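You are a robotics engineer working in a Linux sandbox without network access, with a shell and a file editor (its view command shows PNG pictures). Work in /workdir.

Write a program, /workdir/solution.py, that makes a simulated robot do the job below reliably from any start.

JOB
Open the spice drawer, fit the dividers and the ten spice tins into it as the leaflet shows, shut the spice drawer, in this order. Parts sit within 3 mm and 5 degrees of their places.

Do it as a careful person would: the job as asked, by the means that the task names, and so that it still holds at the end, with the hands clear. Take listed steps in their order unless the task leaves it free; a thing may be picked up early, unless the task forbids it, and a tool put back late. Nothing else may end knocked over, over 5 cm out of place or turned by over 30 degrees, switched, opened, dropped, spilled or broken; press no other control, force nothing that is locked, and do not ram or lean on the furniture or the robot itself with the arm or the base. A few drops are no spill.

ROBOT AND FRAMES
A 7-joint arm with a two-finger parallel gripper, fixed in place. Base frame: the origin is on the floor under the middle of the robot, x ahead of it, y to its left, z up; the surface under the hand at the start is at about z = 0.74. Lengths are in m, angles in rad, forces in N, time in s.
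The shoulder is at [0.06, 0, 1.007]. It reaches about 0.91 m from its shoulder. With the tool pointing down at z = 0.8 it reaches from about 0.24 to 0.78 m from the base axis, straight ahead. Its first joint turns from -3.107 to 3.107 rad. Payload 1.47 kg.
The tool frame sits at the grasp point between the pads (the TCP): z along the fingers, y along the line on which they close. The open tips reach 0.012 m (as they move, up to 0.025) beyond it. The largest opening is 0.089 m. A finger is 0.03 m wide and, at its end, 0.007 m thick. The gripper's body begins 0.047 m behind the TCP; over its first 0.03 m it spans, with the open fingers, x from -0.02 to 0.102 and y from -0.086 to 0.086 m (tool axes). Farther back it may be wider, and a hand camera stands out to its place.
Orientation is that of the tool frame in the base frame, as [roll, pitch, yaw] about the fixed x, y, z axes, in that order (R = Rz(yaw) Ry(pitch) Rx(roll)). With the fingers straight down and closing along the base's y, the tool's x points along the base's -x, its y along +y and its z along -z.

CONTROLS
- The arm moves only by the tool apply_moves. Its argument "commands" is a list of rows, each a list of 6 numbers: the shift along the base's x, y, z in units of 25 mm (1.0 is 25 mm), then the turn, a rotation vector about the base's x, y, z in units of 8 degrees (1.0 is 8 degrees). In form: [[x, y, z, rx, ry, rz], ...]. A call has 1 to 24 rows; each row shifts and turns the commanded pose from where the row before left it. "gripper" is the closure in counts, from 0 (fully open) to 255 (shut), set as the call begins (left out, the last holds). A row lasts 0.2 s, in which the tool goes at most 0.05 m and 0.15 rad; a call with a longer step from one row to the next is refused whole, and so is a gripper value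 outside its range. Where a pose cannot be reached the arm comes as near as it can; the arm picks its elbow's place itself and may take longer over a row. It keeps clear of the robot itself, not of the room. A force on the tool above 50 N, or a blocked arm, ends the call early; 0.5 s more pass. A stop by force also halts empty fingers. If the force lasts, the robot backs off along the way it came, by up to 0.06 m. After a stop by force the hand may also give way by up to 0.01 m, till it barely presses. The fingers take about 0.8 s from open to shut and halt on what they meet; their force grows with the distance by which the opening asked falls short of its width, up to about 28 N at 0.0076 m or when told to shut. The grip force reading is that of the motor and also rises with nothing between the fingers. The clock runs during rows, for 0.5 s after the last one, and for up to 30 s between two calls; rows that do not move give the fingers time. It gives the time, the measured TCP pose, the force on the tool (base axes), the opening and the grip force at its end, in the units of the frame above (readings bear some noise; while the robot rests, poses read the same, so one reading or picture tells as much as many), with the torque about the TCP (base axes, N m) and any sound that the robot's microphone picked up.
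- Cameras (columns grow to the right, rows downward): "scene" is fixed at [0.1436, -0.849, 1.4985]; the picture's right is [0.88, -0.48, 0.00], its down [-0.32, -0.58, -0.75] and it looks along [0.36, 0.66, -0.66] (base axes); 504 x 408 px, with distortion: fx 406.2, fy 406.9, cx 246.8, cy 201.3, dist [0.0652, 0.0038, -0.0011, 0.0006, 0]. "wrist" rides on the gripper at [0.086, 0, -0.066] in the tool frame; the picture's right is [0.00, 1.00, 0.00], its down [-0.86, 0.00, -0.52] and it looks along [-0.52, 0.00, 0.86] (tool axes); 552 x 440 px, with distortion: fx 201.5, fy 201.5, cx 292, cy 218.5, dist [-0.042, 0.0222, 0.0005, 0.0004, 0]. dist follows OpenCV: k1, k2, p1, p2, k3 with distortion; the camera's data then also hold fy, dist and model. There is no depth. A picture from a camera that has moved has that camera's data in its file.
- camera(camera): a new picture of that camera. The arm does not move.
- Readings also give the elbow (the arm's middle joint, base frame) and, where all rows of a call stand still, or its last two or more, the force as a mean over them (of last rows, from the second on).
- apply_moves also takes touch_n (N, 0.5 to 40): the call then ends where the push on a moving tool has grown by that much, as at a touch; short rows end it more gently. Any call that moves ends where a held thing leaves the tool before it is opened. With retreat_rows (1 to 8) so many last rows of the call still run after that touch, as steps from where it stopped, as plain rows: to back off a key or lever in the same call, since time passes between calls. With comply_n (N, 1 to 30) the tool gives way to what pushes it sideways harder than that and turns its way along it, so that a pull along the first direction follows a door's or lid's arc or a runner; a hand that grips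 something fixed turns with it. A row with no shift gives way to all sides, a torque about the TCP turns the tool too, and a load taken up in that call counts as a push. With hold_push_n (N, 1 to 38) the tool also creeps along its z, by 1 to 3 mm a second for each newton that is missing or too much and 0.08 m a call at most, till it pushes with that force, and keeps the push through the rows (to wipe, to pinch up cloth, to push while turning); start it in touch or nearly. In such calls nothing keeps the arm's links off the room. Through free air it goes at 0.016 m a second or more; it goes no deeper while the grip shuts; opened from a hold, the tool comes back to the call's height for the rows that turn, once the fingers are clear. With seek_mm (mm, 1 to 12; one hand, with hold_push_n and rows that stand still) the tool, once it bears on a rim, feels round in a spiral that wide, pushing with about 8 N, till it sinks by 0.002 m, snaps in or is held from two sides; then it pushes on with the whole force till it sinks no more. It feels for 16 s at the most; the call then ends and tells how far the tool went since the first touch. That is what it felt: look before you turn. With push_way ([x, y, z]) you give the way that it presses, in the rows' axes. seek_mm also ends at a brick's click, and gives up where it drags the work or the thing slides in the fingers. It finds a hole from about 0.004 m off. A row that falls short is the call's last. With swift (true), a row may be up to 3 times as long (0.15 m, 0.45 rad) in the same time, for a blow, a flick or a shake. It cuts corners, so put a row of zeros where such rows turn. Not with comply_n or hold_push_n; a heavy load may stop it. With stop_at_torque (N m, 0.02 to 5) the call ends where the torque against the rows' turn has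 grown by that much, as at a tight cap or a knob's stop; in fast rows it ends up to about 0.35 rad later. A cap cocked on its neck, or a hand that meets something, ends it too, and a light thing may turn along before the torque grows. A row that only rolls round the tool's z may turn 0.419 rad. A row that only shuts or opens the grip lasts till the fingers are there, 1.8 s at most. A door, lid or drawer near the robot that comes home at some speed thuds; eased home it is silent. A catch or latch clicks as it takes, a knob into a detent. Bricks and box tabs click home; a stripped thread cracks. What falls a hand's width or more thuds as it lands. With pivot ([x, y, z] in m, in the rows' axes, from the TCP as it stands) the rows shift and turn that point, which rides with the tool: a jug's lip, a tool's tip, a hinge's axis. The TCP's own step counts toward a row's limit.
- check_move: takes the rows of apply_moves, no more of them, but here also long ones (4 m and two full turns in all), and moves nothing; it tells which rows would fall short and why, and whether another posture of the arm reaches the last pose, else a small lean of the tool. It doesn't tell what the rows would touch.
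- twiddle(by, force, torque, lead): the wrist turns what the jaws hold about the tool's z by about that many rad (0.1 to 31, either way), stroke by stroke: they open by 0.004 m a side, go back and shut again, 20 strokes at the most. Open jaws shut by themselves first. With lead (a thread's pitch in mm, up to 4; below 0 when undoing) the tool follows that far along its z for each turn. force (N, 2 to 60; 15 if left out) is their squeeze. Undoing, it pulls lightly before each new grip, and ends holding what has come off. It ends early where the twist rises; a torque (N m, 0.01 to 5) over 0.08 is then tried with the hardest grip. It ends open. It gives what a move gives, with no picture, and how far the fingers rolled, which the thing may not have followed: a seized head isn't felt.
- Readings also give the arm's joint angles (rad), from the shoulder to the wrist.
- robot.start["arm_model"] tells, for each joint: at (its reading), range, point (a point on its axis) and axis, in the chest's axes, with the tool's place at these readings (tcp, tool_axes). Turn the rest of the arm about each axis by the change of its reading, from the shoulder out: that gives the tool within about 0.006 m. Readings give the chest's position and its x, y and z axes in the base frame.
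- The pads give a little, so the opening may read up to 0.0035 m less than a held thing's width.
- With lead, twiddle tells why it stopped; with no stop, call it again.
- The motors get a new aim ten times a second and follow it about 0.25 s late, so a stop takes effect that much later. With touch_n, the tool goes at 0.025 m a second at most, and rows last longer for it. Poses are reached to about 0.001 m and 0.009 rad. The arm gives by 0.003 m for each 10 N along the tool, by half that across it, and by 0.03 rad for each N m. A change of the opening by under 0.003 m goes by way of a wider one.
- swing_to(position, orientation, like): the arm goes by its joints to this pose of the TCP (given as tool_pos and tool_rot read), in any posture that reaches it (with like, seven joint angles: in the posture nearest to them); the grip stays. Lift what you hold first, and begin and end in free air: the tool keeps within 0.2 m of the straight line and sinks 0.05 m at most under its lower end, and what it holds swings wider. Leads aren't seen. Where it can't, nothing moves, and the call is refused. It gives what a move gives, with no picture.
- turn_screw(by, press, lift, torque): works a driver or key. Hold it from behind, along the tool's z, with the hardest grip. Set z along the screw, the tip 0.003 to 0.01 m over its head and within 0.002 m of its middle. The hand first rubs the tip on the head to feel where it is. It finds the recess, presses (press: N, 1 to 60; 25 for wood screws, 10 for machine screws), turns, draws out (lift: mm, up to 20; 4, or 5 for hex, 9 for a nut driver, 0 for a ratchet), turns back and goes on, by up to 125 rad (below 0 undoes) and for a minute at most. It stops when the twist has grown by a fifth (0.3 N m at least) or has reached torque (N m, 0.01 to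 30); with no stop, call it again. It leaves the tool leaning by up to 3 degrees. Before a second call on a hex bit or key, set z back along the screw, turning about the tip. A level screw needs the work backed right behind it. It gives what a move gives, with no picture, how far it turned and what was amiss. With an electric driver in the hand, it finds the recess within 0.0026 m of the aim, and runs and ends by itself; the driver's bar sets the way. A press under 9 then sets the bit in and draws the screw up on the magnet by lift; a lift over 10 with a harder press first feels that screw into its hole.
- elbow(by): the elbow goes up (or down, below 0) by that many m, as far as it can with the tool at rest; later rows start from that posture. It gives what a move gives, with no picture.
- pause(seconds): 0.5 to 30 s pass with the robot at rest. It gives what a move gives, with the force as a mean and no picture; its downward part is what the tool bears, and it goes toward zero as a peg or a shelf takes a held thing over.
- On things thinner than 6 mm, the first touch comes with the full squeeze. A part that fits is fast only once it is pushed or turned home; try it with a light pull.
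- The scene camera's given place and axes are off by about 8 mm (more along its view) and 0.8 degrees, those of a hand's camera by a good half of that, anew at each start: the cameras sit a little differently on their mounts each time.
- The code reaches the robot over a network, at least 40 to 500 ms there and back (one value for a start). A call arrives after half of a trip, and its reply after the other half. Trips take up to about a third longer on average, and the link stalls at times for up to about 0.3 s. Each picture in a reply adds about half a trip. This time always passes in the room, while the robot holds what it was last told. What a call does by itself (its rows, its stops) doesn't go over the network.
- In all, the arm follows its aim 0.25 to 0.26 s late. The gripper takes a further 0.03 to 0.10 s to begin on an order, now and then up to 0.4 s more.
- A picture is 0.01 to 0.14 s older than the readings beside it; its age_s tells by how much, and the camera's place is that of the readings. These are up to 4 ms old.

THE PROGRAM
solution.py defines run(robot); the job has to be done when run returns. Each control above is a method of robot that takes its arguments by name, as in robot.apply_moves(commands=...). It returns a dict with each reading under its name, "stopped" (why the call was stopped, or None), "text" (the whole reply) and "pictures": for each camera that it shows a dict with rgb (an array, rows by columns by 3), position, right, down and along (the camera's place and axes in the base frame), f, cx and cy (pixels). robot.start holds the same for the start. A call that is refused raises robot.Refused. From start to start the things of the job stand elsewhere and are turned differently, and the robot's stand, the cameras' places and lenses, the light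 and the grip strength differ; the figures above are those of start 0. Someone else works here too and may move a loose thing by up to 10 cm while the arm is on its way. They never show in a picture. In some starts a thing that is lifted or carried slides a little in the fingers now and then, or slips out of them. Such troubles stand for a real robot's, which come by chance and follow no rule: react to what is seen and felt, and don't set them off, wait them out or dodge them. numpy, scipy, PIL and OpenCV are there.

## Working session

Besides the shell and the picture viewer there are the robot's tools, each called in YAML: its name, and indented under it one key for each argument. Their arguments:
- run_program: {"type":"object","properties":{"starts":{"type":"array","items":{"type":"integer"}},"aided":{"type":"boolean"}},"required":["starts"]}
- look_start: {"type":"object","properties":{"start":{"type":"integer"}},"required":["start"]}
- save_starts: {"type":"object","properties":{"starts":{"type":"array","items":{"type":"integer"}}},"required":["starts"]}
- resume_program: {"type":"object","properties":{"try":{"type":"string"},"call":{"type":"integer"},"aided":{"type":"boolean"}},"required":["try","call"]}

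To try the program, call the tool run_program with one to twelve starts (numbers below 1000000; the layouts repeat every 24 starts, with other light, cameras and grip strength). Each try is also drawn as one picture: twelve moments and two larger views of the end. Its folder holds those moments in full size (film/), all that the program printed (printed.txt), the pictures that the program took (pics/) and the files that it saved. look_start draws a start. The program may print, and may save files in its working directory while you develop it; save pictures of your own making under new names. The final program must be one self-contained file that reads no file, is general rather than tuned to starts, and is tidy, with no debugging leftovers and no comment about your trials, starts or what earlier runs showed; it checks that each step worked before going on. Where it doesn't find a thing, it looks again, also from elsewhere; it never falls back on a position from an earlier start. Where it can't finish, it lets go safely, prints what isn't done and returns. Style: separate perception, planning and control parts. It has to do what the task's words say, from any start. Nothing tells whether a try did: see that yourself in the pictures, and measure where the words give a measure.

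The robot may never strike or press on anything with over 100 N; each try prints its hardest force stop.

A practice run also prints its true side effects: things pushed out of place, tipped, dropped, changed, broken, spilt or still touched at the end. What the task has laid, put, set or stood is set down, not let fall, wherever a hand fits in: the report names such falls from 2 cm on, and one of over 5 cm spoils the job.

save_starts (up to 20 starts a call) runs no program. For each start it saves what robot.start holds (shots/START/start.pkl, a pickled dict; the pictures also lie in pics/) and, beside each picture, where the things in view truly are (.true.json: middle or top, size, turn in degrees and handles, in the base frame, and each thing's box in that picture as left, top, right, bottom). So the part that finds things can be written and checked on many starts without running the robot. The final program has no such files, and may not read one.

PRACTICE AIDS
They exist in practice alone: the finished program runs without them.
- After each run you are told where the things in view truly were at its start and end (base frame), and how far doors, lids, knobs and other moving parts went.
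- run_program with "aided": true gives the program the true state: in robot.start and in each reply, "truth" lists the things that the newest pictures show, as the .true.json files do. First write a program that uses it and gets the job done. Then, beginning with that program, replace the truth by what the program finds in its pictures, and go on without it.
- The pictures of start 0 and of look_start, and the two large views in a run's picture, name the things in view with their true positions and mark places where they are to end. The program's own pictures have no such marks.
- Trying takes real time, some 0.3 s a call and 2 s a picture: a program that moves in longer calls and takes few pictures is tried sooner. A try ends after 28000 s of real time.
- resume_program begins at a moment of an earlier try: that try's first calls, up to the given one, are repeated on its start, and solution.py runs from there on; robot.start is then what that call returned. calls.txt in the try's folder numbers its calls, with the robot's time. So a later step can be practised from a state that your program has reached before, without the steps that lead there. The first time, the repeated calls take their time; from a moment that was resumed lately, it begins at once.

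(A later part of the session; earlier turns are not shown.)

```bash
cd /workdir && cat src/e_job.py
```

```text
# ======================================================================================
# The job
# ======================================================================================

# Where the hand looks from, in the cabinet's frame: x, y, z and the yaw of its camera.
CABINET_VIEWS = [(-0.02, -0.14, 1.02, np.pi / 2), (0.0, 0.0, 1.0, np.pi), (-0.02, 0.14, 1.02, -np.pi / 2)]
LEAFLET_VIEWS = [(-0.03, 0.29, 1.0, -np.pi / 2), (0.02, 0.24, 0.97, -np.pi / 2), (0.0, 0.15, 1.0, np.pi / 2)]
TIN_VIEWS = [(-0.09, -0.06, 1.0, np.pi), (-0.06, -0.38, 1.0, 2.5), (0.06, -0.36, 1.0, np.pi / 2)]
FURTHER_VIEWS = [[(-0.1, 0.3, 1.0, np.pi)], [(-0.12, -0.2, 0.95, np.pi / 2), (-0.15, -0.5, 0.95, 2.3)], [(0.12, -0.3, 0.98, 1.2)],
                 [(0.0, 0.35, 1.0, -np.pi / 2), (-0.15, 0.1, 0.98, -np.pi / 2)]]
DRAWER_VIEWS = [(-0.07, -0.03, 0.94, -np.pi / 2), (-0.09, 0.0, 0.93, np.pi), (-0.07, 0.03, 0.94, np.pi / 2)]


class Job:
    def __init__(self, robot):
        self.arm, self.world = Arm(robot), World()
        self.first_scene = View(robot.start["pictures"]["scene"], Camera())
        self.plan = None            # the tins' names, cell by cell
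        self.rack_home = None       # where the rack stood, while it is out of the drawer's way
        self.shut_views = []

    # ---- Getting about ----

    def travel(self, goal, opening=None, load=np.zeros((0, 3)), without=()):
        arm = self.arm
        for attempt in range(3):
            if attempt == 2 or (arm.contorted and not arm.gripped):
                self.go_home()
            route = plan_route(arm.aim, goal, max(arm.opening, opening or 0), self.world.obstacles(without), load)
            if arm.move(route, opening=opening):
                raise Unfinished("the arm met something on its way")
            if np.linalg.norm(arm.pose.p - route[-1].p) < 0.012:
                return

    def rise(self, by, stride=None):
        self.arm.move([drawn_in(self.arm.aim.shifted(by * Z))], stride)

    def go_home(self):
        self.arm.move([drawn_in(self.arm.pose.at_height(max(self.arm.pose.p[2], 1.04)))])
        self.arm.swing(self.world.cabinet.world((-0.17, 0.05, 1.1)))

    def look_with(self, tool):
        self.travel(tool, None if self.arm.gripped else FULL_OPENING)
        return self.arm.look()

    def look_from(self, x, y, z, yaw):
        return self.look_with(viewpoint(self.world.cabinet.world((x, y, z)), self.world.cabinet.yaw + yaw))

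    def look_round(self, point):
        return [self.look_with(tool) for tool in viewpoints_round(point)]

    def take(self, grasp, width, opening, tolerance=0.0015):
        """Come down round a part and grip it; tells whether it is held."""
        arm = self.arm
        arm.move([grasp.shifted(0.03 * Z)], opening=opening)
        arm.settle(grasp.shifted(0.03 * Z), 0.0025, tries=2)
        arm.move([grasp], touch=4)
        if arm.pose.p[2] < grasp.p[2] + 0.004:
            arm.settle(grasp, tolerance, tries=2)
            if arm.squeeze(width):
                return True
            arm.open(opening)
        self.rise(HOVER)
        return False

    # ---- Finding things ----

    def find_cabinet(self):
        """Find the cabinet from afar, then measure it, and the wrist camera's mount, from three sides."""
        world, views = self.world, [self.first_scene]
        for _ in range(3):
            world.cabinet, score = search_cabinet(views)
            self.go_home()
            if score < 0.7:
                world.cabinet, _ = search_cabinet([self.arm.look_at_scene()])
            self.shut_views = [self.look_from(*spot) for spot in CABINET_VIEWS]
            rough, _ = search_cabinet(self.shut_views, world.cabinet)
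            world.cabinet, _, fit = calibrate(self.shut_views, [], rough, 0.0, (10, 7, 5, 4, 3, 2, 2))
            if fit.support > 0.6:
                world.white = table_colour(self.shut_views, world.cabinet, 0.0)
                return
            self.arm.camera.error, views = np.zeros(6), []
            for angle in np.radians([-60, -15, 30, 75]):
                self.arm.move([drawn_in(self.arm.pose.at_height(1.15))])
                self.arm.swing(SHOULDER + 0.55 * heading(angle) + 0.15 * Z)
                views.append(self.arm.look())
        raise Unfinished("the spice drawer was not found")

    def refine_cabinet(self):
        self.world.cabinet = calibrate(self.shut_views, [], self.world.cabinet, 0.0, (6, 4, 3, 2, 2))[0]

    def read_leaflet(self):
        for spot in LEAFLET_VIEWS:
            self.shut_views.append(self.look_from(*spot))
            self.refine_cabinet()
            if self.world.rack is None:
                self.spot_rack(self.shut_views[-1])
            self.plan = read_plan(self.shut_views[-1], self.world.cabinet, self.world.white)
            if self.plan:
                return
        raise Unfinished("the leaflet could not be read")

    def spot_rack(self, view, near=None):
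        """Look for the rack in a view, on the cabinet's left or near a guess; tells whether it is there."""
        world = self.world
        if near is None:
            plane, yaws = Plane(world.cabinet, (-0.42, 0.3), (-0.1, 0.65), 0.003), world.cabinet.yaw + np.radians(np.arange(-60, 61, 2))
        else:
            plane, yaws = Plane(near, (-0.2, 0.2), (-0.2, 0.2), 0.002), near.yaw + np.radians(np.arange(-14, 15, 2))
        rack, score = locate_rack(view, plane, yaws, world.racked, world.white, world.hiders())
        if score > 0.4:
            world.rack = rack
        return score > 0.4

    def find_rack(self):
        for spot in [(-0.1, 0.3, 1.02, np.pi), *LEAFLET_VIEWS]:
            if self.spot_rack(self.look_from(*spot)):
                return
        raise Unfinished("the rack with the dividers was not found")

    def tin_views(self, missing):
        """Ever more views of the table: where the missing tins were last seen, and then all over it."""
        yield [self.look_from(*spot) for spot in TIN_VIEWS]
        for name in [name for name in self.world.tins if name in missing]:
            if name in missing:
                yield self.look_round(self.world.tins[name].p)
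        for spots in FURTHER_VIEWS:
            yield [self.look_from(*spot) for spot in spots]

    def find_tins(self, names, at_hand=()):
        """Look over the table till these tins are all found, beginning with the views at hand."""
        world, missing, views = self.world, set(names), []
        plane = Plane(world.cabinet.at_height(TABLE_Z + TIN_HEIGHT), (TABLE_X[0] - 0.02, 0.38), (TABLE_Y[0] - 0.02, TABLE_Y[1]), 0.002)
        for more in chain([at_hand] if at_hand else [], self.tin_views(missing)):
            views += more
            found = locate_tins(views, plane, names, world.white, world.hiders(names) + world.rack_solids())
            world.tins.update(found)
            missing -= set(found)
            if not missing:
                return
        raise Unfinished("no sight of: " + ", ".join(missing))

    def spot_tin(self, name, within):
        """Look for a tin near where it is thought to be; tells whether it is there."""
        world = self.world
        plane = Plane(world.tins[name].shifted(TIN_HEIGHT / 2 * Z), (-within, within), (-within, within), 0.0015)
        found = locate_tins([self.arm.look()], plane, [name], world.white, world.hiders([name]))
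        world.tins.update(found)
        return bool(found)

    def loose_tins(self):
        return [name for name in TIN_COLOURS if name not in self.world.tins or not self.world.in_tray(name)]

    def check_slide(self, view, solids=()):
        world = self.world
        fits = [measure_slide(view, world.cabinet, world.slide + more, [*world.tin_solids(), *solids]) for more in (0, -0.006, -0.012)]
        slide, fit = best_of(fits)
        if fit.support > 0.5:
            world.move_drawer(slide)

    # ---- The rack ----

    def drag_rack(self, goal):
        arm, world = self.arm, self.world
        for _ in range(5):
            self.travel(rack_grasp(world.rack).shifted(0.1 * Z), RIB_PAIR + 0.011)
            expected = world.rack
            if not self.spot_rack(arm.look(), expected):
                self.find_rack()
            elif np.linalg.norm(world.rack.world((0, 0.1, 0)) - goal.world((0, 0.1, 0))) + np.linalg.norm(world.rack.p - goal.p) < 0.01:
                return
            elif np.linalg.norm(world.rack.p - expected.p) < 0.015 and self.take(rack_grasp(world.rack), RIB_PAIR, RIB_PAIR + 0.011):
                held = arm.pose.inverse() @ world.rack
                try:
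                    arm.move([goal @ held.inverse()], arm.SLOW, touch=12)
                    arm.settle(goal @ held.inverse(), 0.002, tries=1)
                except Slipped:
                    pass
                world.rack = Pose.upright(*(arm.pose @ held).p[:2], 0, (arm.pose @ held).yaw)
                arm.open(RIB_PAIR + 0.011)
        raise Unfinished("the rack could not be moved")

    def make_way(self):
        """Move the rack and the tins out of the drawer's way, and look that it is clear."""
        world = self.world
        for _ in range(4):
            place = plan_rack_place(world)
            if place is None:
                raise Unfinished("there is no room for the rack beside the open drawer")
            in_way, rack_stays = tins_to_move(world), np.allclose(place.p, world.rack.p) and np.allclose(place.R, world.rack.R)
            if rack_stays and not in_way:
                return
            if not rack_stays:
                self.rack_home = self.rack_home or world.rack
                self.drag_rack(place)
            for name in in_way:
                self.park_tin(name)
            self.find_tins(list(TIN_COLOURS))
        raise Unfinished("the drawer's way could not be cleared")

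    def return_rack(self):
        if self.rack_home is not None:
            self.drag_rack(self.rack_home)

    # ---- The drawer ----

    def slide_drawer(self, slide):
        """Take the handle, bring the drawer near one end of its travel and ease it against the stop."""
        arm, world = self.arm, self.world
        grasp = handle_grasp(world.cabinet, world.slide)
        self.travel(grasp.shifted(0.09 * Z), HANDLE_OPENING)
        if not self.take(grasp, 2 * HANDLE_RADIUS, HANDLE_OPENING, 0.002):
            return
        start, before, outward = arm.aim, world.slide, -world.cabinet.R[:, 0]
        beyond = 0.004 if slide else -0.004
        try:
            for _ in range(3):
                if not arm.move([start.shifted((slide - before - 2 * beyond) * outward)], touch=12):
                    break
            arm.move([start.shifted((slide - before + beyond) * outward)], arm.CREEP / 2, touch=5)
        except Slipped:
            pass
        world.move_drawer(float(np.clip(before + (arm.pose.p - start.p) @ outward, 0, TRAVEL)))
        arm.open(HANDLE_OPENING)
        self.rise(0.09)

    def open_drawer(self):
        world = self.world
        for _ in range(3):
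            self.slide_drawer(TRAVEL)
            if world.slide > TRAVEL - 0.01:
                views = [self.look_from(*spot) for spot in DRAWER_VIEWS]
                world.cabinet, slide, fit = calibrate(self.shut_views, views, world.cabinet, world.slide, (6, 4, 3, 2, 2), world.tin_solids())
                world.move_drawer(slide)
                if fit.support > 0.6 and slide > TRAVEL - 0.005:
                    return
        raise Unfinished("the drawer did not open")

    def keep_drawer_open(self):
        if self.world.slide < TRAVEL - 0.006:
            self.slide_drawer(TRAVEL)

    def shut_drawer(self):
        world = self.world
        for _ in range(3):
            self.slide_drawer(0.0)
            self.check_slide(self.look_from(-0.06, 0.0, 0.93, -np.pi / 2))
            if world.slide < 0.002:
                return
        raise Unfinished("the drawer did not shut")

    # ---- The dividers ----

    def take_standing(self, planned, expected, length, view, without=()):
        """Grip an upright divider that the view shows near its expected pose; gives its pose in the tool's frame, or None."""
        arm, world = self.arm, self.world
        pose, fit = fit_standing_divider([wood_view(view, world.white)], expected, length, world.hiders(without))
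        if fit.support < 0.7 or np.linalg.norm(pose.p - expected.p) > 0.008 or abs(wrap(pose.yaw - expected.yaw)) > 0.1:
            return None
        if not self.take(pose @ expected.inverse() @ planned, THICK, DIVIDER_OPENING):
            return None
        return arm.pose.inverse() @ Pose.upright(*pose.p, hand_angles(arm.pose)[0])

    def take_racked(self, slot):
        world, expected = self.world, self.world.rack
        self.travel(racked_grasp(world, slot).shifted(HOVER * Z), DIVIDER_OPENING)
        view = self.arm.look()
        if not self.spot_rack(view, expected):
            self.find_rack()
        elif np.linalg.norm(world.rack.p - expected.p) < 0.012 and racked_grasp(world, slot):
            held = self.take_standing(racked_grasp(world, slot), rack_slot(world.rack, slot), world.racked[slot], view)
            if held is not None:
                del world.racked[slot]
                self.rise(0.025, self.arm.SLOW)
                return held
        return None

    def find_stray(self, stray):
        """Look for a loose divider round where it was last known to be, and then round the rack and the drawer."""
        world = self.world

        def search(point):
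            silhouettes = [wood_silhouette(view, world.white, world.backdrop([stray])) for view in self.look_round(point)]
            return locate_fallen_divider(silhouettes, point, stray.length)

        tray = world.drawer.world((TRAY_MIDDLE, 0, TRAY_FLOOR))
        for point in (stray.pose.p, rack_slot(world.rack, 2).p, tray, (tray + rack_slot(world.rack, 2).p) / 2):
            pose = search(point)
            if pose is not None and np.linalg.norm(pose.p - point) > 0.05:
                pose = search(pose.p)
            if pose is not None:
                stray.pose = pose
                return
        raise Unfinished("a divider has fallen out of sight")

    def stand_divider(self, held, length):
        """Stand the held divider on the cabinet's top and let go of it."""
        arm, world = self.arm, self.world
        place = standing_place(world, length, held)
        tool = place @ held.inverse()
        self.travel(tool.shifted(0.035 * Z), load=divider_solid(held, length).surface())
        arm.move([tool.shifted(-0.02 * Z)], 0.003, touch=6)
        arm.open(THICK + 0.005)
        arm.open(DIVIDER_RELEASE)
        self.rise(0.02, arm.SLOW)
        world.strays.append(Stray(place, length))

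    def turn_up(self, held, length):
        """Lay a divider that is held flat on the drawer's front and grip its upper edge; gives its pose in the tool's frame."""
        arm, world = self.arm, self.world
        place = ledge_place(world, length, held)
        tool = place @ held.inverse()
        self.travel(tool.shifted(0.025 * Z), load=divider_solid(held, length).surface())
        arm.move([tool.shifted(0.008 * Z)], 0.004, touch=3)
        arm.settle(tool.at_height(arm.pose.p[2]), 0.001)
        arm.move([arm.aim.at_height(tool.p[2] - 0.008)], arm.CREEP, touch=3)
        arm.open(FLAT_OPENING)
        self.rise(0.03, arm.SLOW)
        grasp = ledge_grasp(world, place)
        self.travel(grasp.nudged((0, 0, -0.04, 0, 0, 0)))
        arm.move([grasp], 0.004, touch=3)
        arm.settle(grasp, 0.001)
        if not arm.squeeze(THICK):
            arm.open(FLAT_OPENING)
            arm.move([grasp.nudged((0, 0, -0.04, 0, 0, 0))], arm.SLOW)
            raise Slipped
        self.rise(0.03, arm.SLOW)
        return Pose((tip_reach(THICK) - 0.01 + HIGH / 2) * Z, np.diag([-1.0, 1.0, -1.0]))

    def take_fallen(self, stray, grasp, width, opening):
        """Pick up a divider that lies or leans, and stand it up."""
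        arm, world = self.arm, self.world
        before = grasp.nudged((0, 0, -0.05, 0, 0, 0))
        self.travel(before, opening)
        votes = wood_silhouette(arm.look(), world.white, world.backdrop([stray])).votes_for(divider_solid(stray.pose, stray.length))
        if votes.sum() > 0.3 * np.abs(votes).sum():
            arm.move([grasp.nudged((0, 0, -0.012, 0, 0, 0))], arm.SLOW, touch=3)
            arm.settle(grasp.nudged((0, 0, -0.012, 0, 0, 0)), 0.001, tries=3)
            arm.move([grasp.nudged((0, 0, 0.008 if width == HIGH else 0, 0, 0, 0))], 0.003, touch=3)
            if grasp.local(arm.pose.p)[2] > (0 if width == HIGH else -0.006) and arm.squeeze(width):
                held = squared_up(arm.pose.inverse() @ stray.pose, width)
                world.strays.remove(stray)
                self.rise(0.03, arm.SLOW)
                self.stand_divider(self.turn_up(held, stray.length) if width == HIGH else held, stray.length)
                return
            arm.open(opening)
            arm.move([before], arm.SLOW)
        self.find_stray(stray)

    def take_stray(self, stray):
        """Grip a loose divider that stands upright; gives its pose in the tool's frame, or None."""
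        world, expected = self.world, Pose.upright(*stray.pose.p, stray.pose.yaw)
        planned = divider_grasp(expected, stray.length, world.obstacles([stray]))
        self.travel(planned.shifted(HOVER * Z), DIVIDER_OPENING)
        held = self.take_standing(planned, expected, stray.length, self.arm.look(), [stray])
        if held is None:
            self.find_stray(stray)
        else:
            world.strays.remove(stray)
            self.rise(0.025, self.arm.SLOW)
        return held

    def fetch_divider(self, length):
        """Get a divider of this length into the hand, or else come a step nearer to that; gives its pose in the tool's frame, or None."""
        world = self.world
        for stray in (stray for stray in world.strays if stray.length == length):
            if is_standing(stray.pose) and divider_grasp(stray.pose, length, world.obstacles([stray])):
                return self.take_stray(stray)
            plan = plan_stray_grasp(world, stray)
            if plan is not None:
                return self.take_fallen(stray, *plan)
        for slot in sorted(world.racked, reverse=True):
            if world.racked[slot] == length and racked_grasp(world, slot):
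                return self.take_racked(slot)
        raise Unfinished("a divider cannot be grasped")

    def see_held_divider(self, held, length):
        view = self.arm.look()
        pose, fit = fit_held(wood_view(view, self.world.white), view.tool @ held, partial(divider_outline, length),
                             partial(divider_solid, length=length), edge_on=length == SHORT)
        self.check_slide(view, [divider_solid(pose, length)])
        return view.tool.inverse() @ pose if fit.support > 0.6 else held

    def ease_in(self, held):
        """Work the held divider down past the tray's rim, giving way wherever it catches; tells whether it is through."""
        arm, step = self.arm, -0.0007 * Z
        for _ in range(28):
            arm.move([arm.aim.shifted(step)], dwell=2)
            pose = arm.pose @ held
            foot, along = pose.world(-HIGH / 2 * Z), pose.R[:, 0]
            if foot[2] < TRAY_TOP - 0.008:
                return True
            tipping = np.cross(along, Z) @ (arm.torque + np.cross(arm.pose.p - foot, arm.force))
            caught = np.sign(tipping) if abs(tipping) > 0.06 else 0
            load = max(abs(tipping) / 0.12, arm.force[2] / 3)
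            step = 0.0002 * np.clip(arm.force, -5, 5) * (1, 1, 0) - 0.0005 * caught * along - 0.0015 * np.clip(1.5 - load, -0.5, 1) * Z
        return False

    def insert_divider(self, index, held):
        """Bring the held divider into its guides and down to the tray's floor; tells whether it got there."""
        arm, world = self.arm, self.world
        length = divider_places(world.drawer)[index][1]

        def tool_for(foot):
            return divider_places(world.drawer)[index][0].at_height(foot + HIGH / 2) @ held.inverse()

        for _ in range(3):
            self.travel(tool_for(PANEL_Z[1] + 0.012), load=divider_solid(held, length).surface())
            held = self.see_held_divider(held, length)
            arm.move([tool_for(TRAY_TOP + 0.011)], touch=3)
            arm.move([tool_for(TRAY_TOP - 0.009)], 0.0009, touch=1.8)
            if self.ease_in(held):
                for _ in range(3):
                    arm.move([arm.aim.at_height(tool_for(TRAY_FLOOR - 0.004).p[2])], 0.003, touch=7)
                    if arm.pose.p[2] < tool_for(TRAY_FLOOR + 0.012).p[2]:
                        return True
            arm.move([arm.aim.at_height(tool_for(TRAY_TOP + 0.012).p[2])], arm.SLOW)
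        return False

    def press_home(self, place):
        """Press a divider down with the shut fingertips; tells whether its top then is at its height."""
        arm = self.arm
        tool = hand_pose(place.p + (HIGH / 2 + tip_reach(0)) * Z, place.yaw)
        self.travel(tool.shifted(0.025 * Z), 0.0)
        for _ in range(3):
            arm.move([tool.shifted(-0.006 * Z)], 0.004, touch=8)
            miss = arm.pose.p[2] - tool.p[2]
            self.rise(0.012)
            if abs(miss) < 0.002:
                break
        self.rise(0.03)
        return abs(miss) < 0.002

    def fit_divider(self, index):
        arm, world = self.arm, self.world
        for stray in world.strays:
            self.find_stray(stray)
        for _ in range(14):
            self.keep_drawer_open()
            place, length = divider_places(world.drawer)[index]
            placed = [stray for stray in world.strays if stray.length == length and sits_in(stray.pose, place)]
            try:
                if not placed:
                    held = self.fetch_divider(length)
                    if held is not None and self.insert_divider(index, held):
                        arm.open(DIVIDER_RELEASE)
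                        self.rise(0.03)
                        world.strays.append(Stray(divider_places(world.drawer)[index][0], length))
                    elif held is not None:
                        self.stand_divider(held, length)
                elif self.press_home(place):
                    world.strays.remove(placed[0])
                    world.fitted.add(index)
                    return
                else:
                    self.find_stray(placed[0])
            except Slipped:
                stray = Stray(Pose.upright(*arm.pose.p[:2], RACK_TOP), length)
                self.find_stray(stray)
                world.strays.append(stray)
        raise Unfinished("a divider could not be fitted")

    # ---- The tins ----

    def take_tin(self, name, choose_grasp):
        """Follow a tin to where it is now and grip it; gives its pose in the tool's frame, or None if no grasp suits."""
        arm, world = self.arm, self.world
        for _ in range(8):
            planned, expected = choose_grasp(world, name), world.tins[name]
            if planned is None:
                return None
            opening = TIN_RELEASE if world.in_tray(name) else TIN_OPENING
            self.travel(planned.shifted(HOVER * Z), opening)
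            if not self.spot_tin(name, 0.15):
                self.find_tins(self.loose_tins())
                self.travel(planned.shifted(HOVER * Z), opening)
            moved = world.tins[name].p - expected.p
            if np.linalg.norm(moved) > 0.006:
                continue
            if self.take(planned.shifted(moved), 2 * TIN_RADIUS, opening):
                return arm.pose.inverse() @ Pose.upright(*world.tins[name].p, hand_angles(arm.pose)[0])
            self.find_tins(self.loose_tins())
        raise Unfinished(f"the {name} tin could not be gripped")

    def set_tin_down(self, name, tool, held, tolerance):
        """Lower the held tin till it stands and let go; tells whether it reached the height of its place."""
        arm = self.arm
        if not arm.move([tool.shifted(0.004 * Z)], touch=3):
            arm.move([tool.shifted(-0.004 * Z)], arm.CREEP, touch=2.5)
        if arm.pose.p[2] > tool.p[2] + 0.014:
            return False
        arm.settle(tool.at_height(arm.pose.p[2] + 0.0005), tolerance, held.world([(0, 0, -TIN_HEIGHT / 2)]))
        self.world.tins[name] = Pose.upright(*(arm.pose @ held).p[:2], (tool @ held).p[2])
        arm.open(TIN_RELEASE)
        self.rise(0.016, 0.004)
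        self.rise(HOVER - 0.016)
        return True

    def park_tin(self, name):
        """Move a tin to a free place on the table, if the hand can get at it."""
        world = self.world
        held = self.take_tin(name, any_tin_grasp)
        try:
            while held is not None:
                tool = plan_parking(world, name, held)
                if tool is None:
                    raise Unfinished(f"there is no room for the {name} tin")
                self.travel(tool.shifted(0.025 * Z), load=tin_solid(held).surface(), without=[name])
                if self.set_tin_down(name, tool, held, 0.002):
                    return
                self.find_tins([other for other in self.loose_tins() if other != name])
        except Slipped:
            self.find_tins(self.loose_tins(), self.look_round(self.arm.pose.at_height(TRAY_FLOOR).p))

    def place_tin(self, name, cell, held):
        arm, world = self.arm, self.world
        if self.tin_miss(name, cell) < 0.009 and self.set_tin_down(name, cell_place(world.drawer, cell) @ held.inverse(), held, 0.001):
            return
        above = cell_place(world.drawer, cell).at_height(PANEL_Z[1] + TIN_HEIGHT / 2)
        self.travel(above @ held.inverse(), load=tin_solid(held).surface(), without=[name])
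        for attempt in range(3):
            view = arm.look()
            pose, fit = fit_held(view, view.tool @ held, tin_outline)
            slid = (view.tool @ held).local(pose.world(-TIN_HEIGHT / 2 * Z))[:2]
            if fit.support > 0.5 and (attempt or np.linalg.norm(slid) > 0.005):
                held = view.tool.inverse() @ pose
            self.check_slide(view, [tin_solid(pose)])
            tool = cell_place(world.drawer, cell) @ held.inverse()
            arm.move([tool.shifted(0.052 * Z)])
            if self.set_tin_down(name, tool, held, 0.001):
                return
            arm.move([above @ held.inverse()])
        raise Unfinished(f"the {name} tin does not go into its cell")

    def tin_miss(self, name, cell):
        return np.linalg.norm(self.world.tins[name].p - cell_place(self.world.drawer, cell).p)

    def fit_tin(self, name, cell):
        world = self.world
        for _ in range(8):
            self.keep_drawer_open()
            held = self.take_tin(name, upright_tin_grasp)
            if held is None:
                self.park_tin(name)
                continue
            try:
                self.place_tin(name, cell, held)
            except Slipped:
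                self.find_tins(self.loose_tins(), self.look_round(self.arm.pose.at_height(TRAY_FLOOR).p))
                continue
            if self.spot_tin(name, 0.045) and self.tin_miss(name, cell) < 0.0018:
                return
        raise Unfinished(f"the {name} tin could not be fitted")

    # ---- The whole ----

    def survey(self):
        self.find_cabinet()
        self.read_leaflet()
        if self.world.rack is None:
            self.find_rack()
        views = [self.look_from(*spot) for spot in TIN_VIEWS]
        self.shut_views += views
        self.refine_cabinet()
        self.find_tins(list(TIN_COLOURS), views)

    def fit_dividers(self):
        for index in range(5):
            self.fit_divider(index)

    def fit_tins(self):
        for cell, name in enumerate(self.plan):
            self.fit_tin(name, cell)

    def withdraw(self):
        """Set down whatever is still held, and take the hand away."""
        arm = self.arm
        if arm.gripped:
            width, arm.gripped = arm.gripped, None
            arm.move([arm.pose.at_height(TABLE_Z + 0.03)], touch=3)
            arm.open(width + 0.01)
        arm.move([drawn_in(arm.pose.at_height(max(arm.pose.p[2], 1.03)))])


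def run(robot):
    job = Job(robot)
    steps = [("look over the table", job.survey), ("clear the drawer's way", job.make_way), ("open the drawer", job.open_drawer),
             ("fit the dividers", job.fit_dividers), ("fit the tins", job.fit_tins), ("shut the drawer", job.shut_drawer),
             ("put the rack back", job.return_rack)]
    try:
        while steps:
            steps[0][1]()
            print("Done:", steps.pop(0)[0])
    except (Unfinished, robot.Refused) as trouble:
        print(f"Stopped, as {trouble}. Not done:", "; ".join(step for step, _ in steps))
    job.withdraw()
```

```bash
cd /workdir && cat src/c_plan.py
```

```text
# ======================================================================================
# Planning: what is known of the table
# ======================================================================================

@dataclass(eq=False)
class Stray:
    """A divider that is neither in the rack nor fitted."""
    pose: Pose
    length: float
    awkward: bool = False       # whether it has resisted being taken as it stands

    @property
    def solid(self):
        return divider_solid(self.pose, self.length)


@dataclass
class World:
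    cabinet: Pose = None
    slide: float = 0.0
    white: np.ndarray = None                        # the table's colour in the wrist camera
    tins: dict = field(default_factory=dict)        # name: pose
    rack: Pose = None
    racked: dict = field(default_factory=lambda: {0: SHORT, 1: SHORT, 2: SHORT, 3: SHORT, 4: LONG})
    fitted: set = field(default_factory=set)        # indices into divider_places
    strays: list = field(default_factory=list)

    @property
    def drawer(self):
        return drawer_frame(self.cabinet, self.slide)

    def rack_solids(self):
        if self.rack is None:
            return []
        return [rack_solid(self.rack)] + [divider_solid(rack_slot(self.rack, slot), length) for slot, length in self.racked.items()]

    def fitted_solids(self):
        return [divider_solid(*place) for k, place in enumerate(divider_places(self.drawer)) if k in self.fitted]

    def stray_solids(self, without=()):
        return [stray.solid for stray in self.strays if stray not in without]

    def tin_solids(self, without=()):
        return [tin_solid(pose) for name, pose in self.tins.items() if name not in without]

    def hiders(self, without=()):
        """What may stand between a camera and a part."""
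        return furniture_hiders(self.cabinet, self.slide) + self.fitted_solids() + self.stray_solids(without) + self.tin_solids(without)

    def backdrop(self, part):
        """The plain things, and the things whose colours may be taken for those of a fallen divider or tin."""
        rack, *racked = self.rack_solids()
        greys, woods = [rack, *furniture_solids(self.cabinet, self.slide)], racked + self.fitted_solids() + self.stray_solids([part])
        alike = woods if isinstance(part, Stray) else greys if part in GREY_TINS else []
        return ([table_solid(self.cabinet), *(solid for solid in greys + woods if solid not in alike)],
                alike + surroundings(self.cabinet) + self.tin_solids([part]))

    def obstacles(self, without=()):
        return (furniture_solids(self.cabinet, self.slide) + surroundings(self.cabinet) + self.rack_solids()
                + self.fitted_solids() + self.stray_solids(without) + self.tin_solids(without))

    def in_tray(self, pose):
        x, y, z = self.drawer.local(pose.p)
        return TRAY_X[0] < x < TRAY_X[1] and abs(y) < TRAY_HALF and TRAY_FLOOR < z < CABINET_TOP

    def move_drawer(self, slide):
        def carried(pose):
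            return pose.shifted((self.slide - slide) * self.cabinet.R[:, 0]) if self.in_tray(pose) else pose

        self.tins = {name: carried(pose) for name, pose in self.tins.items()}
        for stray in self.strays:
            stray.pose = carried(stray.pose)
        self.slide = slide

    def opened(self):
        return replace(self, slide=TRAVEL)


def surroundings(cabinet):
    """Room for the leaflet, and for whatever stands beyond the table's ends."""
    spans = [((LEAFLET_FOOT - 0.03, LEAFLET_Y[0], TABLE_Z), (TABLE_X[1], LEAFLET_Y[1], 0.86)),
             ((LEAFLET_FOOT + 0.04, LEAFLET_Y[0], TABLE_Z), (TABLE_X[1], LEAFLET_Y[1], 1.02))]
    spans += [((TABLE_X[0], s * 0.72, TABLE_Z), (TABLE_X[1], s * 0.9, 0.95)) for s in (-1, 1)]
    return [Box.between(cabinet, np.array(low), np.array(high)) for low, high in spans]


class HeightMap:
    """How high things stand around the robot, each widened by a margin."""
    STEP, HALF = 0.002, 1.1

    def __init__(self, solids, margin):
        self.heights = np.full((int(2 * self.HALF / self.STEP),) * 2, TABLE_Z, np.float32)
        for points in sorted((solid.surface(0.1) for solid in solids), key=lambda points: points[:, 2].max()):
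            widened = (points[:, None] + circle(margin, 12)[0]).reshape(-1, 3)
            cv2.fillConvexPoly(self.heights, cv2.convexHull(self.cells(widened)), float(points[:, 2].max()))

    def cells(self, points):
        return np.clip(np.round((points[..., :2] + self.HALF) / self.STEP), 0, len(self.heights) - 1).astype(np.int32)

    def headroom(self, points):
        """The least height of these points over what stands beneath them."""
        cells = self.cells(points)
        return float((points[..., 2] - self.heights[cells[..., 1], cells[..., 0]]).min())


# ======================================================================================
# Planning: reach and ways
# ======================================================================================

def wrist_joints(tool):
    """Where the arm's last axis begins, and the joint before it when that is nearest to the shoulder."""
    axis = tool.R[:, 2]
    root = tool.p - WRIST_TO_TCP * axis
    inward = SHOULDER - root
    return root, root + WRIST_OFFSET * unit(inward - axis * (inward @ axis))


def within_reach(tool):
    return np.linalg.norm(wrist_joints(tool)[1] - SHOULDER) < UPPER_ARM + FOREARM - 0.011


def wrist_is_free(tool):
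    """Whether, with the elbow up, the hand stands well out of line with the forearm, on the side that the wrist bends to."""
    line = wrist_joints(tool)[1] - SHOULDER
    span, aside = np.linalg.norm(line), unit(np.cross(Z, line))
    dip = np.arccos(np.clip((FOREARM ** 2 + span ** 2 - UPPER_ARM ** 2) / (2 * FOREARM * span), -1, 1))
    beneath = turn((dip + np.pi / 2) * aside) @ unit(line)
    return tool.R[:, 2] @ beneath + 0.6 * abs(tool.R[:, 2] @ aside) > 0.38


def drawn_in(tool):
    """The pose, moved towards the robot as far as its reach demands."""
    while not within_reach(tool) and np.linalg.norm((tool.p - SHOULDER)[:2]) > 0.3:
        tool = tool.shifted(-0.003 * heading(bearing(tool.p)))
    return tool


@lru_cache(maxsize=None)
def hand_points(opening):
    """Points on the hand in the tool's frame, closer together on the fingers."""
    return np.vstack([solid.surface(0.004 if k < 4 else 0.007) for k, solid in enumerate(hand_solids(Pose.upright(0, 0), opening))])


@lru_cache(maxsize=None)
def pad_points(opening):
    return np.vstack([solid.surface(0.004) for solid in finger_solids(Pose.upright(0, 0), opening)[:2]])


def arm_points(tool, opening):
    """Points on the hand, and on the underside of the wrist and the forearm."""
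    root, joint = wrist_joints(tool)
    spine = lines([(tool.world((0, 0, -0.17)), root), (root, joint), (joint, (joint + SHOULDER) / 2)], 0.025)[0]
    under = np.vstack([circle(0.055 * np.cos(a), 12)[0] - 0.055 * np.sin(a) * Z for a in (0, 0.7, 1.3)])
    return np.vstack([tool.world(hand_points(round(opening, 3))), (spine[:, None] + under).reshape(-1, 3)])


def hand_angles(tool):
    """The yaw along which the hand's camera faces, and the hand's lean as a rotation vector."""
    lean = turn_onto(-Z, tool.R[:, 2])
    facing = -(turn(-lean) @ tool.R)[:, 0]
    return np.arctan2(facing[1], facing[0]), lean


def twist(tool):
    """About what the arm's last joint reads; it is 0 where the camera faces the shoulder."""
    return wrap(bearing(tool.p) - hand_angles(tool)[0] - np.pi)


def suits_arm(tool, most_twist=1.9):
    """Whether the arm can take up this pose, and lift a part from it."""
    return abs(twist(tool)) < most_twist and within_reach(tool) and within_reach(tool.shifted(0.03 * Z)) and wrist_is_free(tool)


def way_between(start, goal, stride):
    """Poses from start to goal, turning the way that keeps the last joint within its range."""
    (yaw, lean), (_, last_lean) = hand_angles(start), hand_angles(goal)
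    swing = wrap(bearing(goal.p) - bearing(start.p)) - (twist(goal) - twist(start))
    count = max(1, np.linalg.norm(goal.p - start.p) / stride, (abs(swing) + np.linalg.norm(last_lean - lean)) / 0.14)
    shares = np.linspace(0, 1, int(np.ceil(count)) + 1)[1:]
    return [Pose(start.p + s * (goal.p - start.p), turn(lean + s * (last_lean - lean)) @ hand_pose(start.p, yaw + s * swing).R)
            for s in shares]


def plan_route(start, goal, opening, obstacles, load=np.zeros((0, 3))):
    """Up, across and down, no higher than the hand and its load (points in the tool's frame) need."""
    level = max(start.p[2], goal.p[2])
    if np.linalg.norm((goal.p - start.p)[:2]) > 0.012 or np.linalg.norm(turn_vector(goal.R @ start.R.T)) > 0.1:
        heights = HeightMap(obstacles, 0.018)
        across = [start.at_height(level), *way_between(start.at_height(level), goal.at_height(level), 0.015)]
        room = min(heights.headroom(np.vstack([arm_points(tool, opening), tool.world(load)])) for tool in across)
        level += max(0.0, 0.012 - room)
    return [drawn_in(tool) for tool in (start.at_height(level), goal.at_height(level), goal)]


def viewpoints_round(point):
    """The hand's poses for seeing a point from its left, from beyond it and from its right."""
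    yaws = bearing(point) + np.pi + np.radians([-85, 0, 85])
    return [viewpoint(point - 0.05 * heading(yaw) + 0.17 * Z, yaw) for yaw in yaws]


def viewpoint(point, yaw):
    """The hand at a point, leant outward and drawn in if it is out of reach."""
    tools = [hand_pose(point, yaw, lean) for lean in (0, 0.15, 0.3)]
    return next(filter(within_reach, tools), drawn_in(tools[-1]))


# ======================================================================================
# Planning: grasps and places
# ======================================================================================

TIN_OPENING, TIN_RELEASE, HANDLE_OPENING = 0.064, 0.0505, 0.036
DIVIDER_OPENING, DIVIDER_RELEASE, FLAT_OPENING = 0.028, 0.018, 0.052
CELL_GRIP, TABLE_GRIP, DIVIDER_GRIP = 0.0125, 0.024, 0.021   # how far the fingertips reach below a part's top
HOVER = 0.06
LEAN_RANGE = (-0.45, 1.02)      # of the hand over a surface, from camera lowest to camera uppermost
MOST_TILT = 0.38                # from which a tin that is let go safely comes to stand


def first_clear(candidates, opening, obstacles):
    """The first of these tool poses that can be reached from above, with ample room beside and beneath it if possible."""
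    candidates = list(filter(suits_arm, candidates))
    for margin in (0.012, 0.006, 0.003) if candidates else ():
        heights = HeightMap(obstacles, margin)
        for tool in candidates:
            if heights.headroom(arm_points(tool, opening)) > min(margin, 0.008):
                return tool
    return None


def has_way(tool, opening, solids):
    """Whether the hand can come to a pose along its own axis, however closely it passes the solids."""
    return suits_arm(tool, 2.5) and within_reach(backed_off(tool, HOVER)) and all(
        clearance(arm_points(backed_off(tool, by), opening), solids).min() > room
        for by, room in ((0, 0.001), (HOVER, 0.005), (0.012, 0.001), (0.03, 0.001)))


def pinch(top, yaw, lean, depth, width, roll=0.0):
    """The tool whose pads close on a part to a depth below a point on its top, leant about the closing axis."""
    tool = hand_pose(top, yaw, lean, yaw + np.pi).nudged((0, 0, 0, roll, 0, 0))
    return tool.shifted(-depth / 2 * Z - (tip_reach(width) - depth / 2) * tool.R[:, 2])


def yaws_about(point):
    """Yaws for the hand, those that twist the wrist least first."""
    return [bearing(point) + np.pi + angle for angle in sorted(np.radians(np.arange(-105, 106, 7.5)), key=abs)]


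def is_upright(pose):
    return pose.R[2, 2] > 0.999


def upright_tin_grasp(world, name):
    """A grasp with which a tin can be set into a cell, or taken from one."""
    top = world.tins[name].p + TIN_HEIGHT / 2 * Z
    if not is_upright(world.tins[name]):
        return None
    if world.in_tray(world.tins[name]):
        return pinch(top, world.cabinet.yaw + np.pi, 0, CELL_GRIP, 2 * TIN_RADIUS)
    return first_clear([pinch(top, yaw, 0, CELL_GRIP, 2 * TIN_RADIUS) for yaw in yaws_about(top)], TIN_OPENING, world.obstacles([name]))


def any_tin_grasp(world, name):
    """A grasp for moving an upright tin about the table, leant no more than it takes to reach it."""
    if not is_upright(world.tins[name]):
        return None
    top, obstacles = world.tins[name].p + TIN_HEIGHT / 2 * Z, world.obstacles([name])
    postures = product(np.radians([0, 10, -10, 20, -20, 30, -30, 37, 44, 51, 58]), np.radians([0, 7, -7, 13, -13]))
    for lean, roll in sorted(postures, key=lambda pair: abs(pair[0]) + 3.5 * abs(pair[1])):
        grasp = first_clear([pinch(top, yaw, lean, depth, 2 * TIN_RADIUS, roll) for depth in (TABLE_GRIP, CELL_GRIP)
                             for yaw in yaws_about(top)], TIN_OPENING, obstacles)
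        if grasp is not None:
            return grasp
    return None


def handle_grasp(cabinet, slide):
    """Leant forward to clear the cabinet's top; off to one side and leant sideways, so that the wrist stays bent."""
    across = cabinet.local(SHOULDER)[1]
    side = 1 if across < 0 else -1
    point = drawer_frame(cabinet, slide).world((0, side * np.clip(0.11 - abs(across), 0, 0.08), HANDLE_Z))
    tool = hand_pose(point, cabinet.yaw - side * np.pi / 2, 0.45, cabinet.yaw)
    return tool.nudged((0, 0, 0, 0, -0.35, 0)).nudged((0, 0, -0.012, 0, 0, 0))


def drawer_sweep(cabinet):
    """The room that the drawer, and the fingers on its handle, pass through."""
    fingers = cabinet.local(handle_grasp(cabinet, 0).p)[1]
    spans = [((PANEL_X[0] - TRAVEL, -PANEL_HALF, TABLE_Z), (PANEL_X[1], PANEL_HALF, PANEL_Z[1])),
             ((-TRAVEL - HANDLE_RADIUS, -HANDLE_HALF - HANDLE_RADIUS, TABLE_Z), (0, HANDLE_HALF + HANDLE_RADIUS, PANEL_Z[1])),
             ((-TRAVEL - 0.075, fingers - 0.025, TABLE_Z), (0, fingers + 0.025, PANEL_Z[1]))]
    return [Box.between(cabinet, np.array(low), np.array(high)) for low, high in spans]


def blocks_drawer(cabinet, points, margin=0.007):
    return min(box.distance(points).min() for box in drawer_sweep(cabinet)) < margin


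def tins_to_move(world):
    """The tins that block the drawer or that an upright hand cannot take beside the open drawer, nearest first."""
    names = [name for name, pose in world.tins.items()
             if blocks_drawer(world.cabinet, tin_solid(pose).surface()) or upright_tin_grasp(world.opened(), name) is None]
    return sorted(names, key=lambda name: np.linalg.norm(world.tins[name].p - SHOULDER))


def parking_places(world, name):
    """Free places for a tin within easy reach: roomy ones first, and among them the near ones."""
    spots = Plane(world.cabinet.at_height(TABLE_Z + TIN_HEIGHT / 2), (TABLE_X[0] + 0.045, 0.2),
                  (TABLE_Y[0] + 0.055, TABLE_Y[1] - 0.055), 0.01).points.reshape(-1, 3)
    fixed = np.min([solid.distance(spots) for solid in drawer_sweep(world.cabinet) + world.opened().obstacles(world.tins)], 0)
    loose = np.min([np.ones(len(spots))] + [solid.distance(spots) for solid in world.tin_solids([name])], 0)
    room = np.minimum(fixed, loose)
    reach = np.linalg.norm((spots - SHOULDER)[:, :2], axis=1)
    cost = np.linalg.norm(spots - world.tins[name].p, axis=1) + 40 * np.maximum(0.05 - room, 0)
    usable = np.flatnonzero((room > 0.036) & (reach < 0.675) & (reach > 0.33))
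    return [Pose.upright(*spots[k]) for k in usable[np.argsort(cost[usable])]]


def righting_lean(axis):
    """How far the hand has to lean, its camera uppermost, till a held tin with this axis in the tool's frame is upright."""
    return wrap(np.arctan2(axis[0], -axis[2]) - 0.35) + 0.35


def resting_tilts(held):
    """Tilts at which a held tin may be let go: one from which it comes to stand, if the hand leans far enough, and one to lie."""
    lean = righting_lean(held.R[:, 2])
    standing, lying = (lean - np.clip(lean - rest, *LEAN_RANGE) for rest in (0, np.copysign(np.pi / 2, lean)))
    return [standing, lying] if abs(standing) < MOST_TILT else [lying]


def can_be_righted(pose, obstacles):
    """Whether the hand can take a tin that lies here from the side of its lid."""
    return has_way(pinch(pose.p + 0.012 * Z, np.arctan2(-pose.R[1, 2], -pose.R[0, 2]), -0.45, 0.024, 2 * TIN_RADIUS), TIN_OPENING, obstacles)


def plan_parking(world, name, held):
    """The tool pose at which to set a held tin down on the table; held is the tin in the tool's frame."""
    obstacles, places = world.obstacles([name]), parking_places(world, name)
    for tilt, place in product(resting_tilts(held), places[:40] + places[40::12][:60]):
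        height = TABLE_Z + abs(np.cos(tilt)) * TIN_HEIGHT / 2 + abs(np.sin(tilt)) * TIN_RADIUS
        poses = [Pose.upright(*place.p[:2], height, yaw).nudged((0, 0, 0, 0, -tilt, 0)) for yaw in yaws_about(place.p)]
        tool = first_clear([pose @ held.inverse() for pose in poses if abs(tilt) < MOST_TILT or can_be_righted(pose, obstacles)],
                           TIN_RELEASE, obstacles)
        if tool is not None and upright_tin_grasp(replace(world.opened(), tins={**world.tins, name: place}), name):
            return tool
    return None


def divider_grasp(pose, length, obstacles):
    """From above. A short divider is taken by its half away from the camera, as the long one will cross its middle."""
    offsets = (0, GUIDE_PITCH) if length == LONG else (0.031, 0.024, 0.036)
    yaws = sorted((pose.yaw, pose.yaw + np.pi), key=lambda yaw: abs(twist(hand_pose(pose.p, yaw))))
    for lean in np.radians([0, 7, 14]):
        grasp = first_clear([pinch(pose.p + HIGH / 2 * Z + offset * heading(yaw), yaw, lean, DIVIDER_GRIP, THICK)
                             for yaw in yaws for offset in offsets], DIVIDER_OPENING, obstacles)
        if grasp is not None:
            return grasp
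    return None


def racked_grasp(world, slot):
    others = replace(world, racked={k: length for k, length in world.racked.items() if k != slot})
    return divider_grasp(rack_slot(world.rack, slot), world.racked[slot], others.obstacles())


def rack_grasp(rack):
    """The tool on the pair of ribs in the rack's middle."""
    yaw = min((rack.yaw, rack.yaw + np.pi), key=lambda yaw: abs(twist(hand_pose(rack.p, yaw))))
    return pinch(rack.p + (RACK_TOP - rack.p[2]) * Z, yaw, 0, 0.008, RIB_PAIR)


def plan_rack_place(world):
    """The nearest place at which the rack clears the drawer and leaves every divider within grasp, or None."""
    moves = product(np.arange(-8, 9) / 100, np.arange(-6, 15) / 100, np.radians([0, 12, -12, 24, -24]))
    shape = world.rack.local(np.vstack([solid.surface(0.012) for solid in world.rack_solids()]))
    staying = surroundings(world.cabinet) + world.tin_solids()
    for x, y, yaw in sorted(moves, key=lambda move: np.hypot(*move[:2]) + 0.1 * abs(move[2])):
        place, slack = world.rack @ Pose.upright(x, y, 0, yaw), 0.006 if any((x, y, yaw)) else 0.0
        points = place.world(shape)
        if blocks_drawer(world.cabinet, points, 0.005 + 1.5 * slack):
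            continue
        if slack and (world.cabinet.local(points[points[:, 2] < RACK_FLOOR])[:, 0].min() < TABLE_X[0] + 0.01
                      or min(solid.distance(points).min() for solid in staying) < 0.01):
            continue
        if all(racked_grasp(replace(world.opened(), rack=place @ Pose.upright(0, np.sign(slot - 2) * slack), tins={}), slot)
               for slot in (4, 0, 3, 1)):
            return place
    return None


# ======================================================================================
# Planning: parts that have fallen
# ======================================================================================

RANDOM = np.random.default_rng(0)
JUT, LEDGE_GRIP = 0.016, 0.015      # how far a divider juts out from the drawer's front, and how much of it is then gripped


@dataclass
class Grasp:
    tool: Pose
    opening: float
    width: float        # of what comes between the pads
    cost: float


def is_standing(pose):
    return abs(pose.R[2, 0]) < 0.03 and pose.R[2, 2] > 0.993


def sits_in(pose, place):
    """Whether a divider stands in the guides of a place, at whatever depth."""
    ends = place.local(pose.world([(-SHORT / 2, 0, 0), (0, 0, 0), (SHORT / 2, 0, 0)]))
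    return pose.R[2, 2] > 0.99 and np.abs(ends[:, 1]).max() < 0.003 and abs(ends[1, 0]) < 0.009 and ends[:, 2].max() < HIGH / 2


def variations(*sizes, count):
    """Rows of random numbers up to these sizes, of either sign; many of them are zero."""
    return RANDOM.uniform(-1, 1, (count, len(sizes))) * (RANDOM.random((count, len(sizes))) < 0.6) * sizes


def grasps_on_divider(solid):
    """Grasps across a divider's thickness from either edge, and across its height from either face."""
    for entry, closing, width, cost in ((Z, Y, THICK, 0.0), (-Z, Y, THICK, 1.5), (Y, Z, HIGH, 0.3), (-Y, Z, HIGH, 0.3)):
        side = solid.pose @ Pose(entry * solid.half, np.column_stack([np.cross(entry, closing), closing, -entry]))
        depth, sizes, openings = ((0.019, (solid.half[0] + 0.003, 0.005, 0.009, 0.5, 0.8), (0.014, 0.02, 0.028)) if width == THICK else
                                  (0.002, (solid.half[0] - 0.008, 0.003, 0, 0.2, 0.8), (0.046, 0.05, 0.056)))
        for along, aside, shallow, roll, pitch in variations(*sizes, count=4000 if side.R[2, 2] < -0.05 else 0):
            frame = side.nudged((along, aside, 0, 0, 0, RANDOM.integers(2) * np.pi)).nudged((0, 0, 0, roll, pitch, 0))
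            if pitch > -0.35:
                yield Grasp(backed_off(frame, tip_reach(width) - depth + abs(shallow)), RANDOM.choice(openings), width,
                            cost + np.abs([along, aside, shallow, roll, pitch]) @ (5, 20, 50, 1.5, 1))


def grasps_on_tin(solid):
    """Grasps across a tin's girth; those after which it can be stood up at once cost less."""
    axis = solid.pose.R[:, 2]
    free_yaw = 0.3 / max(np.hypot(*axis[:2]), 0.1)
    for along, aside, shallow, roll, lean, skew in variations(0.028, 0.006, 0.007, 0.25, 1.0, free_yaw, count=6000):
        yaw = np.arctan2(axis[1], axis[0]) + RANDOM.integers(2) * np.pi + skew
        frame = hand_pose(solid.pose.p + (along + 0.005) * axis, yaw, lean, yaw + np.pi).nudged((0, aside, 0, roll, 0, 0))
        needed = righting_lean(axis @ frame.R)
        tilt = abs(needed - np.clip(needed, *LEAN_RANGE))
        cost = 3 * tilt if tilt < MOST_TILT - 0.05 else 2 + abs(abs(needed) - np.pi / 2)
        yield Grasp(backed_off(frame, tip_reach(2 * TIN_RADIUS) - 0.012 + abs(shallow)), RANDOM.choice((0.052, 0.057, 0.066)), 2 * TIN_RADIUS,
                    cost + np.abs([along, aside, shallow, roll, axis @ frame.R[:, 1]]) @ (25, 20, 50, 2, 2))


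def clear_grasps(grasps, solid, obstacles):
    """Those grasps on a part that the hand has a way to: the cheap, upright and roomy ones first."""
    grasps = [grasp for grasp in grasps if grasp.tool.R[2, 2] < -0.55]
    if grasps:
        solids = [solid, *obstacles]
        near = [other for other in solids if other.distance(solid.pose.p) < solid.half.max() + 0.06]
        rooms = clearance(np.array([grasp.tool.world(pad_points(grasp.opening)) for grasp in grasps]), near).min(1)
        costs = [grasp.cost + 2 * grasp.tool.R[2, 2] + 0.1 * abs(twist(grasp.tool)) for grasp in grasps] - 250 * np.minimum(rooms, 0.006)
        yield from (grasps[k] for k in np.argsort(costs) if rooms[k] > 0.001 and has_way(grasps[k].tool, grasps[k].opening, solids))


def plan_grasp(solid, obstacles):
    """The best grasp on a divider or tin however it lies, or None."""
    return next(clear_grasps((grasps_on_tin if isinstance(solid, Cylinder) else grasps_on_divider)(solid), solid, obstacles), None)


def pushes_on(solid, way):
    """Poses of the shut fingertips just behind a part, from which they can push it along a level way."""
    points, across = solid.surface(0.005), np.cross(Z, way)
    behind = points[(solid.distance(points - 0.004 * way) > 0.002) & (solid.distance(points - 0.003 * Z) < 0.001)]
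    for aside, lean in variations(1, 0.6, count=1500):
        point, quarters = RANDOM.choice(behind), RANDOM.integers(4)
        deep, wide = np.roll((0.015, 0.007), quarters)
        tips = point - (deep + 0.005) * way + aside * (wide - 0.002) * across - 0.004 * Z
        tool = hand_pose(tips, np.arctan2(way[1], way[0]) + quarters * np.pi / 2, lean, RANDOM.integers(4) * np.pi / 4 + solid.pose.yaw)
        yield Grasp(backed_off(tool, tip_reach(0)), 0.0, 0.0, 20 * abs((point - solid.pose.p) @ across) + 15 * point[2] + 0.3 * abs(aside))


def plan_push(solid, obstacles):
    """A start and a stroke for pushing a cramped part, if possible unhindered and to where it can be gripped; or None."""
    points, longest = solid.surface(0.005), solid.pose.R[:, solid.half.argmax()]

    def hindered(stroke):
        swept = points + np.linspace(0, 1, 12)[:, None, None] * stroke
        return any(other.distance(swept).min() < min(other.distance(points).min(), 0) - 0.002 for other in obstacles)

    pushes = []
    for length, quarters in product((0.025, 0.05), (0, 2, 1, 3)):
        way = heading(np.arctan2(longest[1], longest[0]) + quarters * np.pi / 2)
        start = next((push for push in clear_grasps(pushes_on(solid, way), solid, obstacles) if all(
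            has_way(push.tool.shifted(gone * way), 0.0, obstacles) for gone in np.arange(length + 0.005, 0, -0.01))), None)
        if start is not None:
            free = not hindered(length * way)
            if free and plan_grasp(solid.shifted(length * way), obstacles):
                return start, (length + 0.005) * way
            pushes.append((free + RANDOM.random(), (start, (length + 0.005) * way)))
    return max(pushes, default=(0, None), key=lambda pair: pair[0])[1]


def squared_up(held, width):
    """A part's pose in the tool's frame once the pads have centred it and turned it parallel to them."""
    if width > HIGH:
        return Pose(held.p * (1, 0, 1), turn(-righting_lean(held.R[:, 2]) * Y) @ np.diag([-1.0, 1.0, -1.0]))
    across = held.R[:, np.abs(held.R[1]).argmax()]
    pads, swing = (tip_reach(width) - 0.006) * Z, turn(turn_onto(across, np.sign(across[1]) * Y))
    return Pose((pads + swing @ (held.p - pads)) * (1, 0, 1), swing @ held.R)


def abreast(cabinet, limit):
    """The y in the cabinet's frame that is nearest to the robot, within a limit."""
    return float(np.clip(cabinet.local(SHOULDER)[1], -limit, limit))


def ledge_place(world, length, held):
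    """A divider that is held flat, laid along the top of the drawer's front with its upper edge jutting over the tray."""
    normal = -np.sign(held.R[2, 1]) * Z
    middle = (PANEL_X[1] + JUT - HIGH / 2, abreast(world.cabinet, PANEL_HALF - length / 2), PANEL_Z[1] + THICK / 2)
    return world.drawer @ Pose(np.array(middle), np.column_stack([np.cross(normal, X), normal, X]))


def ledge_grasps(world, place):
    """Tools and openings by which the hand reaches back over the tray for that jutting edge, and tips it up as it shuts."""
    corner = world.drawer.world((PANEL_X[0], world.drawer.local(place.p)[1], PANEL_Z[1]))
    tools = [hand_pose(corner, world.cabinet.yaw + side * np.pi / 2, np.radians(55), world.cabinet.yaw + np.pi) for side in (1, -1)]
    tool = min(tools, key=lambda tool: abs(twist(tool)))
    for tipped, opening in zip(np.radians([-9, 8, 20, 30]), (0.032, 0.026, 0.018, 0.011)):
        edge = (np.ptp(PANEL_X) + JUT) * world.drawer.R @ (np.cos(tipped), 0, np.sin(tipped))
        yield tool.shifted(edge).nudged((0, np.sign(tool.R[2, 1]) * opening / 2, LEDGE_GRIP - tip_reach(opening), 0, 0, 0)), opening


def standing_place(world, length, held):
    """A free place on the cabinet's top at which to let go of a held divider: upright, or, if it is upside down, so that it lies down."""
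    roll = 0.0 if held.R[2, 2] < 0 else np.pi - 0.6
    for x in (0.065, 0.1, 0.135):
        middle = np.array([x, abreast(world.cabinet, CABINET_HALF - length / 2), CABINET_TOP + HIGH / 2 * abs(np.cos(roll))])
        places = [world.cabinet @ Pose(middle, turn(roll * Y) @ turn(side * np.pi / 2 * Z)) for side in (1, -1)]
        if clearance(places[0].p, world.stray_solids()) > 0.03:
            break
    return min(places, key=lambda place: abs(twist(place @ held.inverse())))
```

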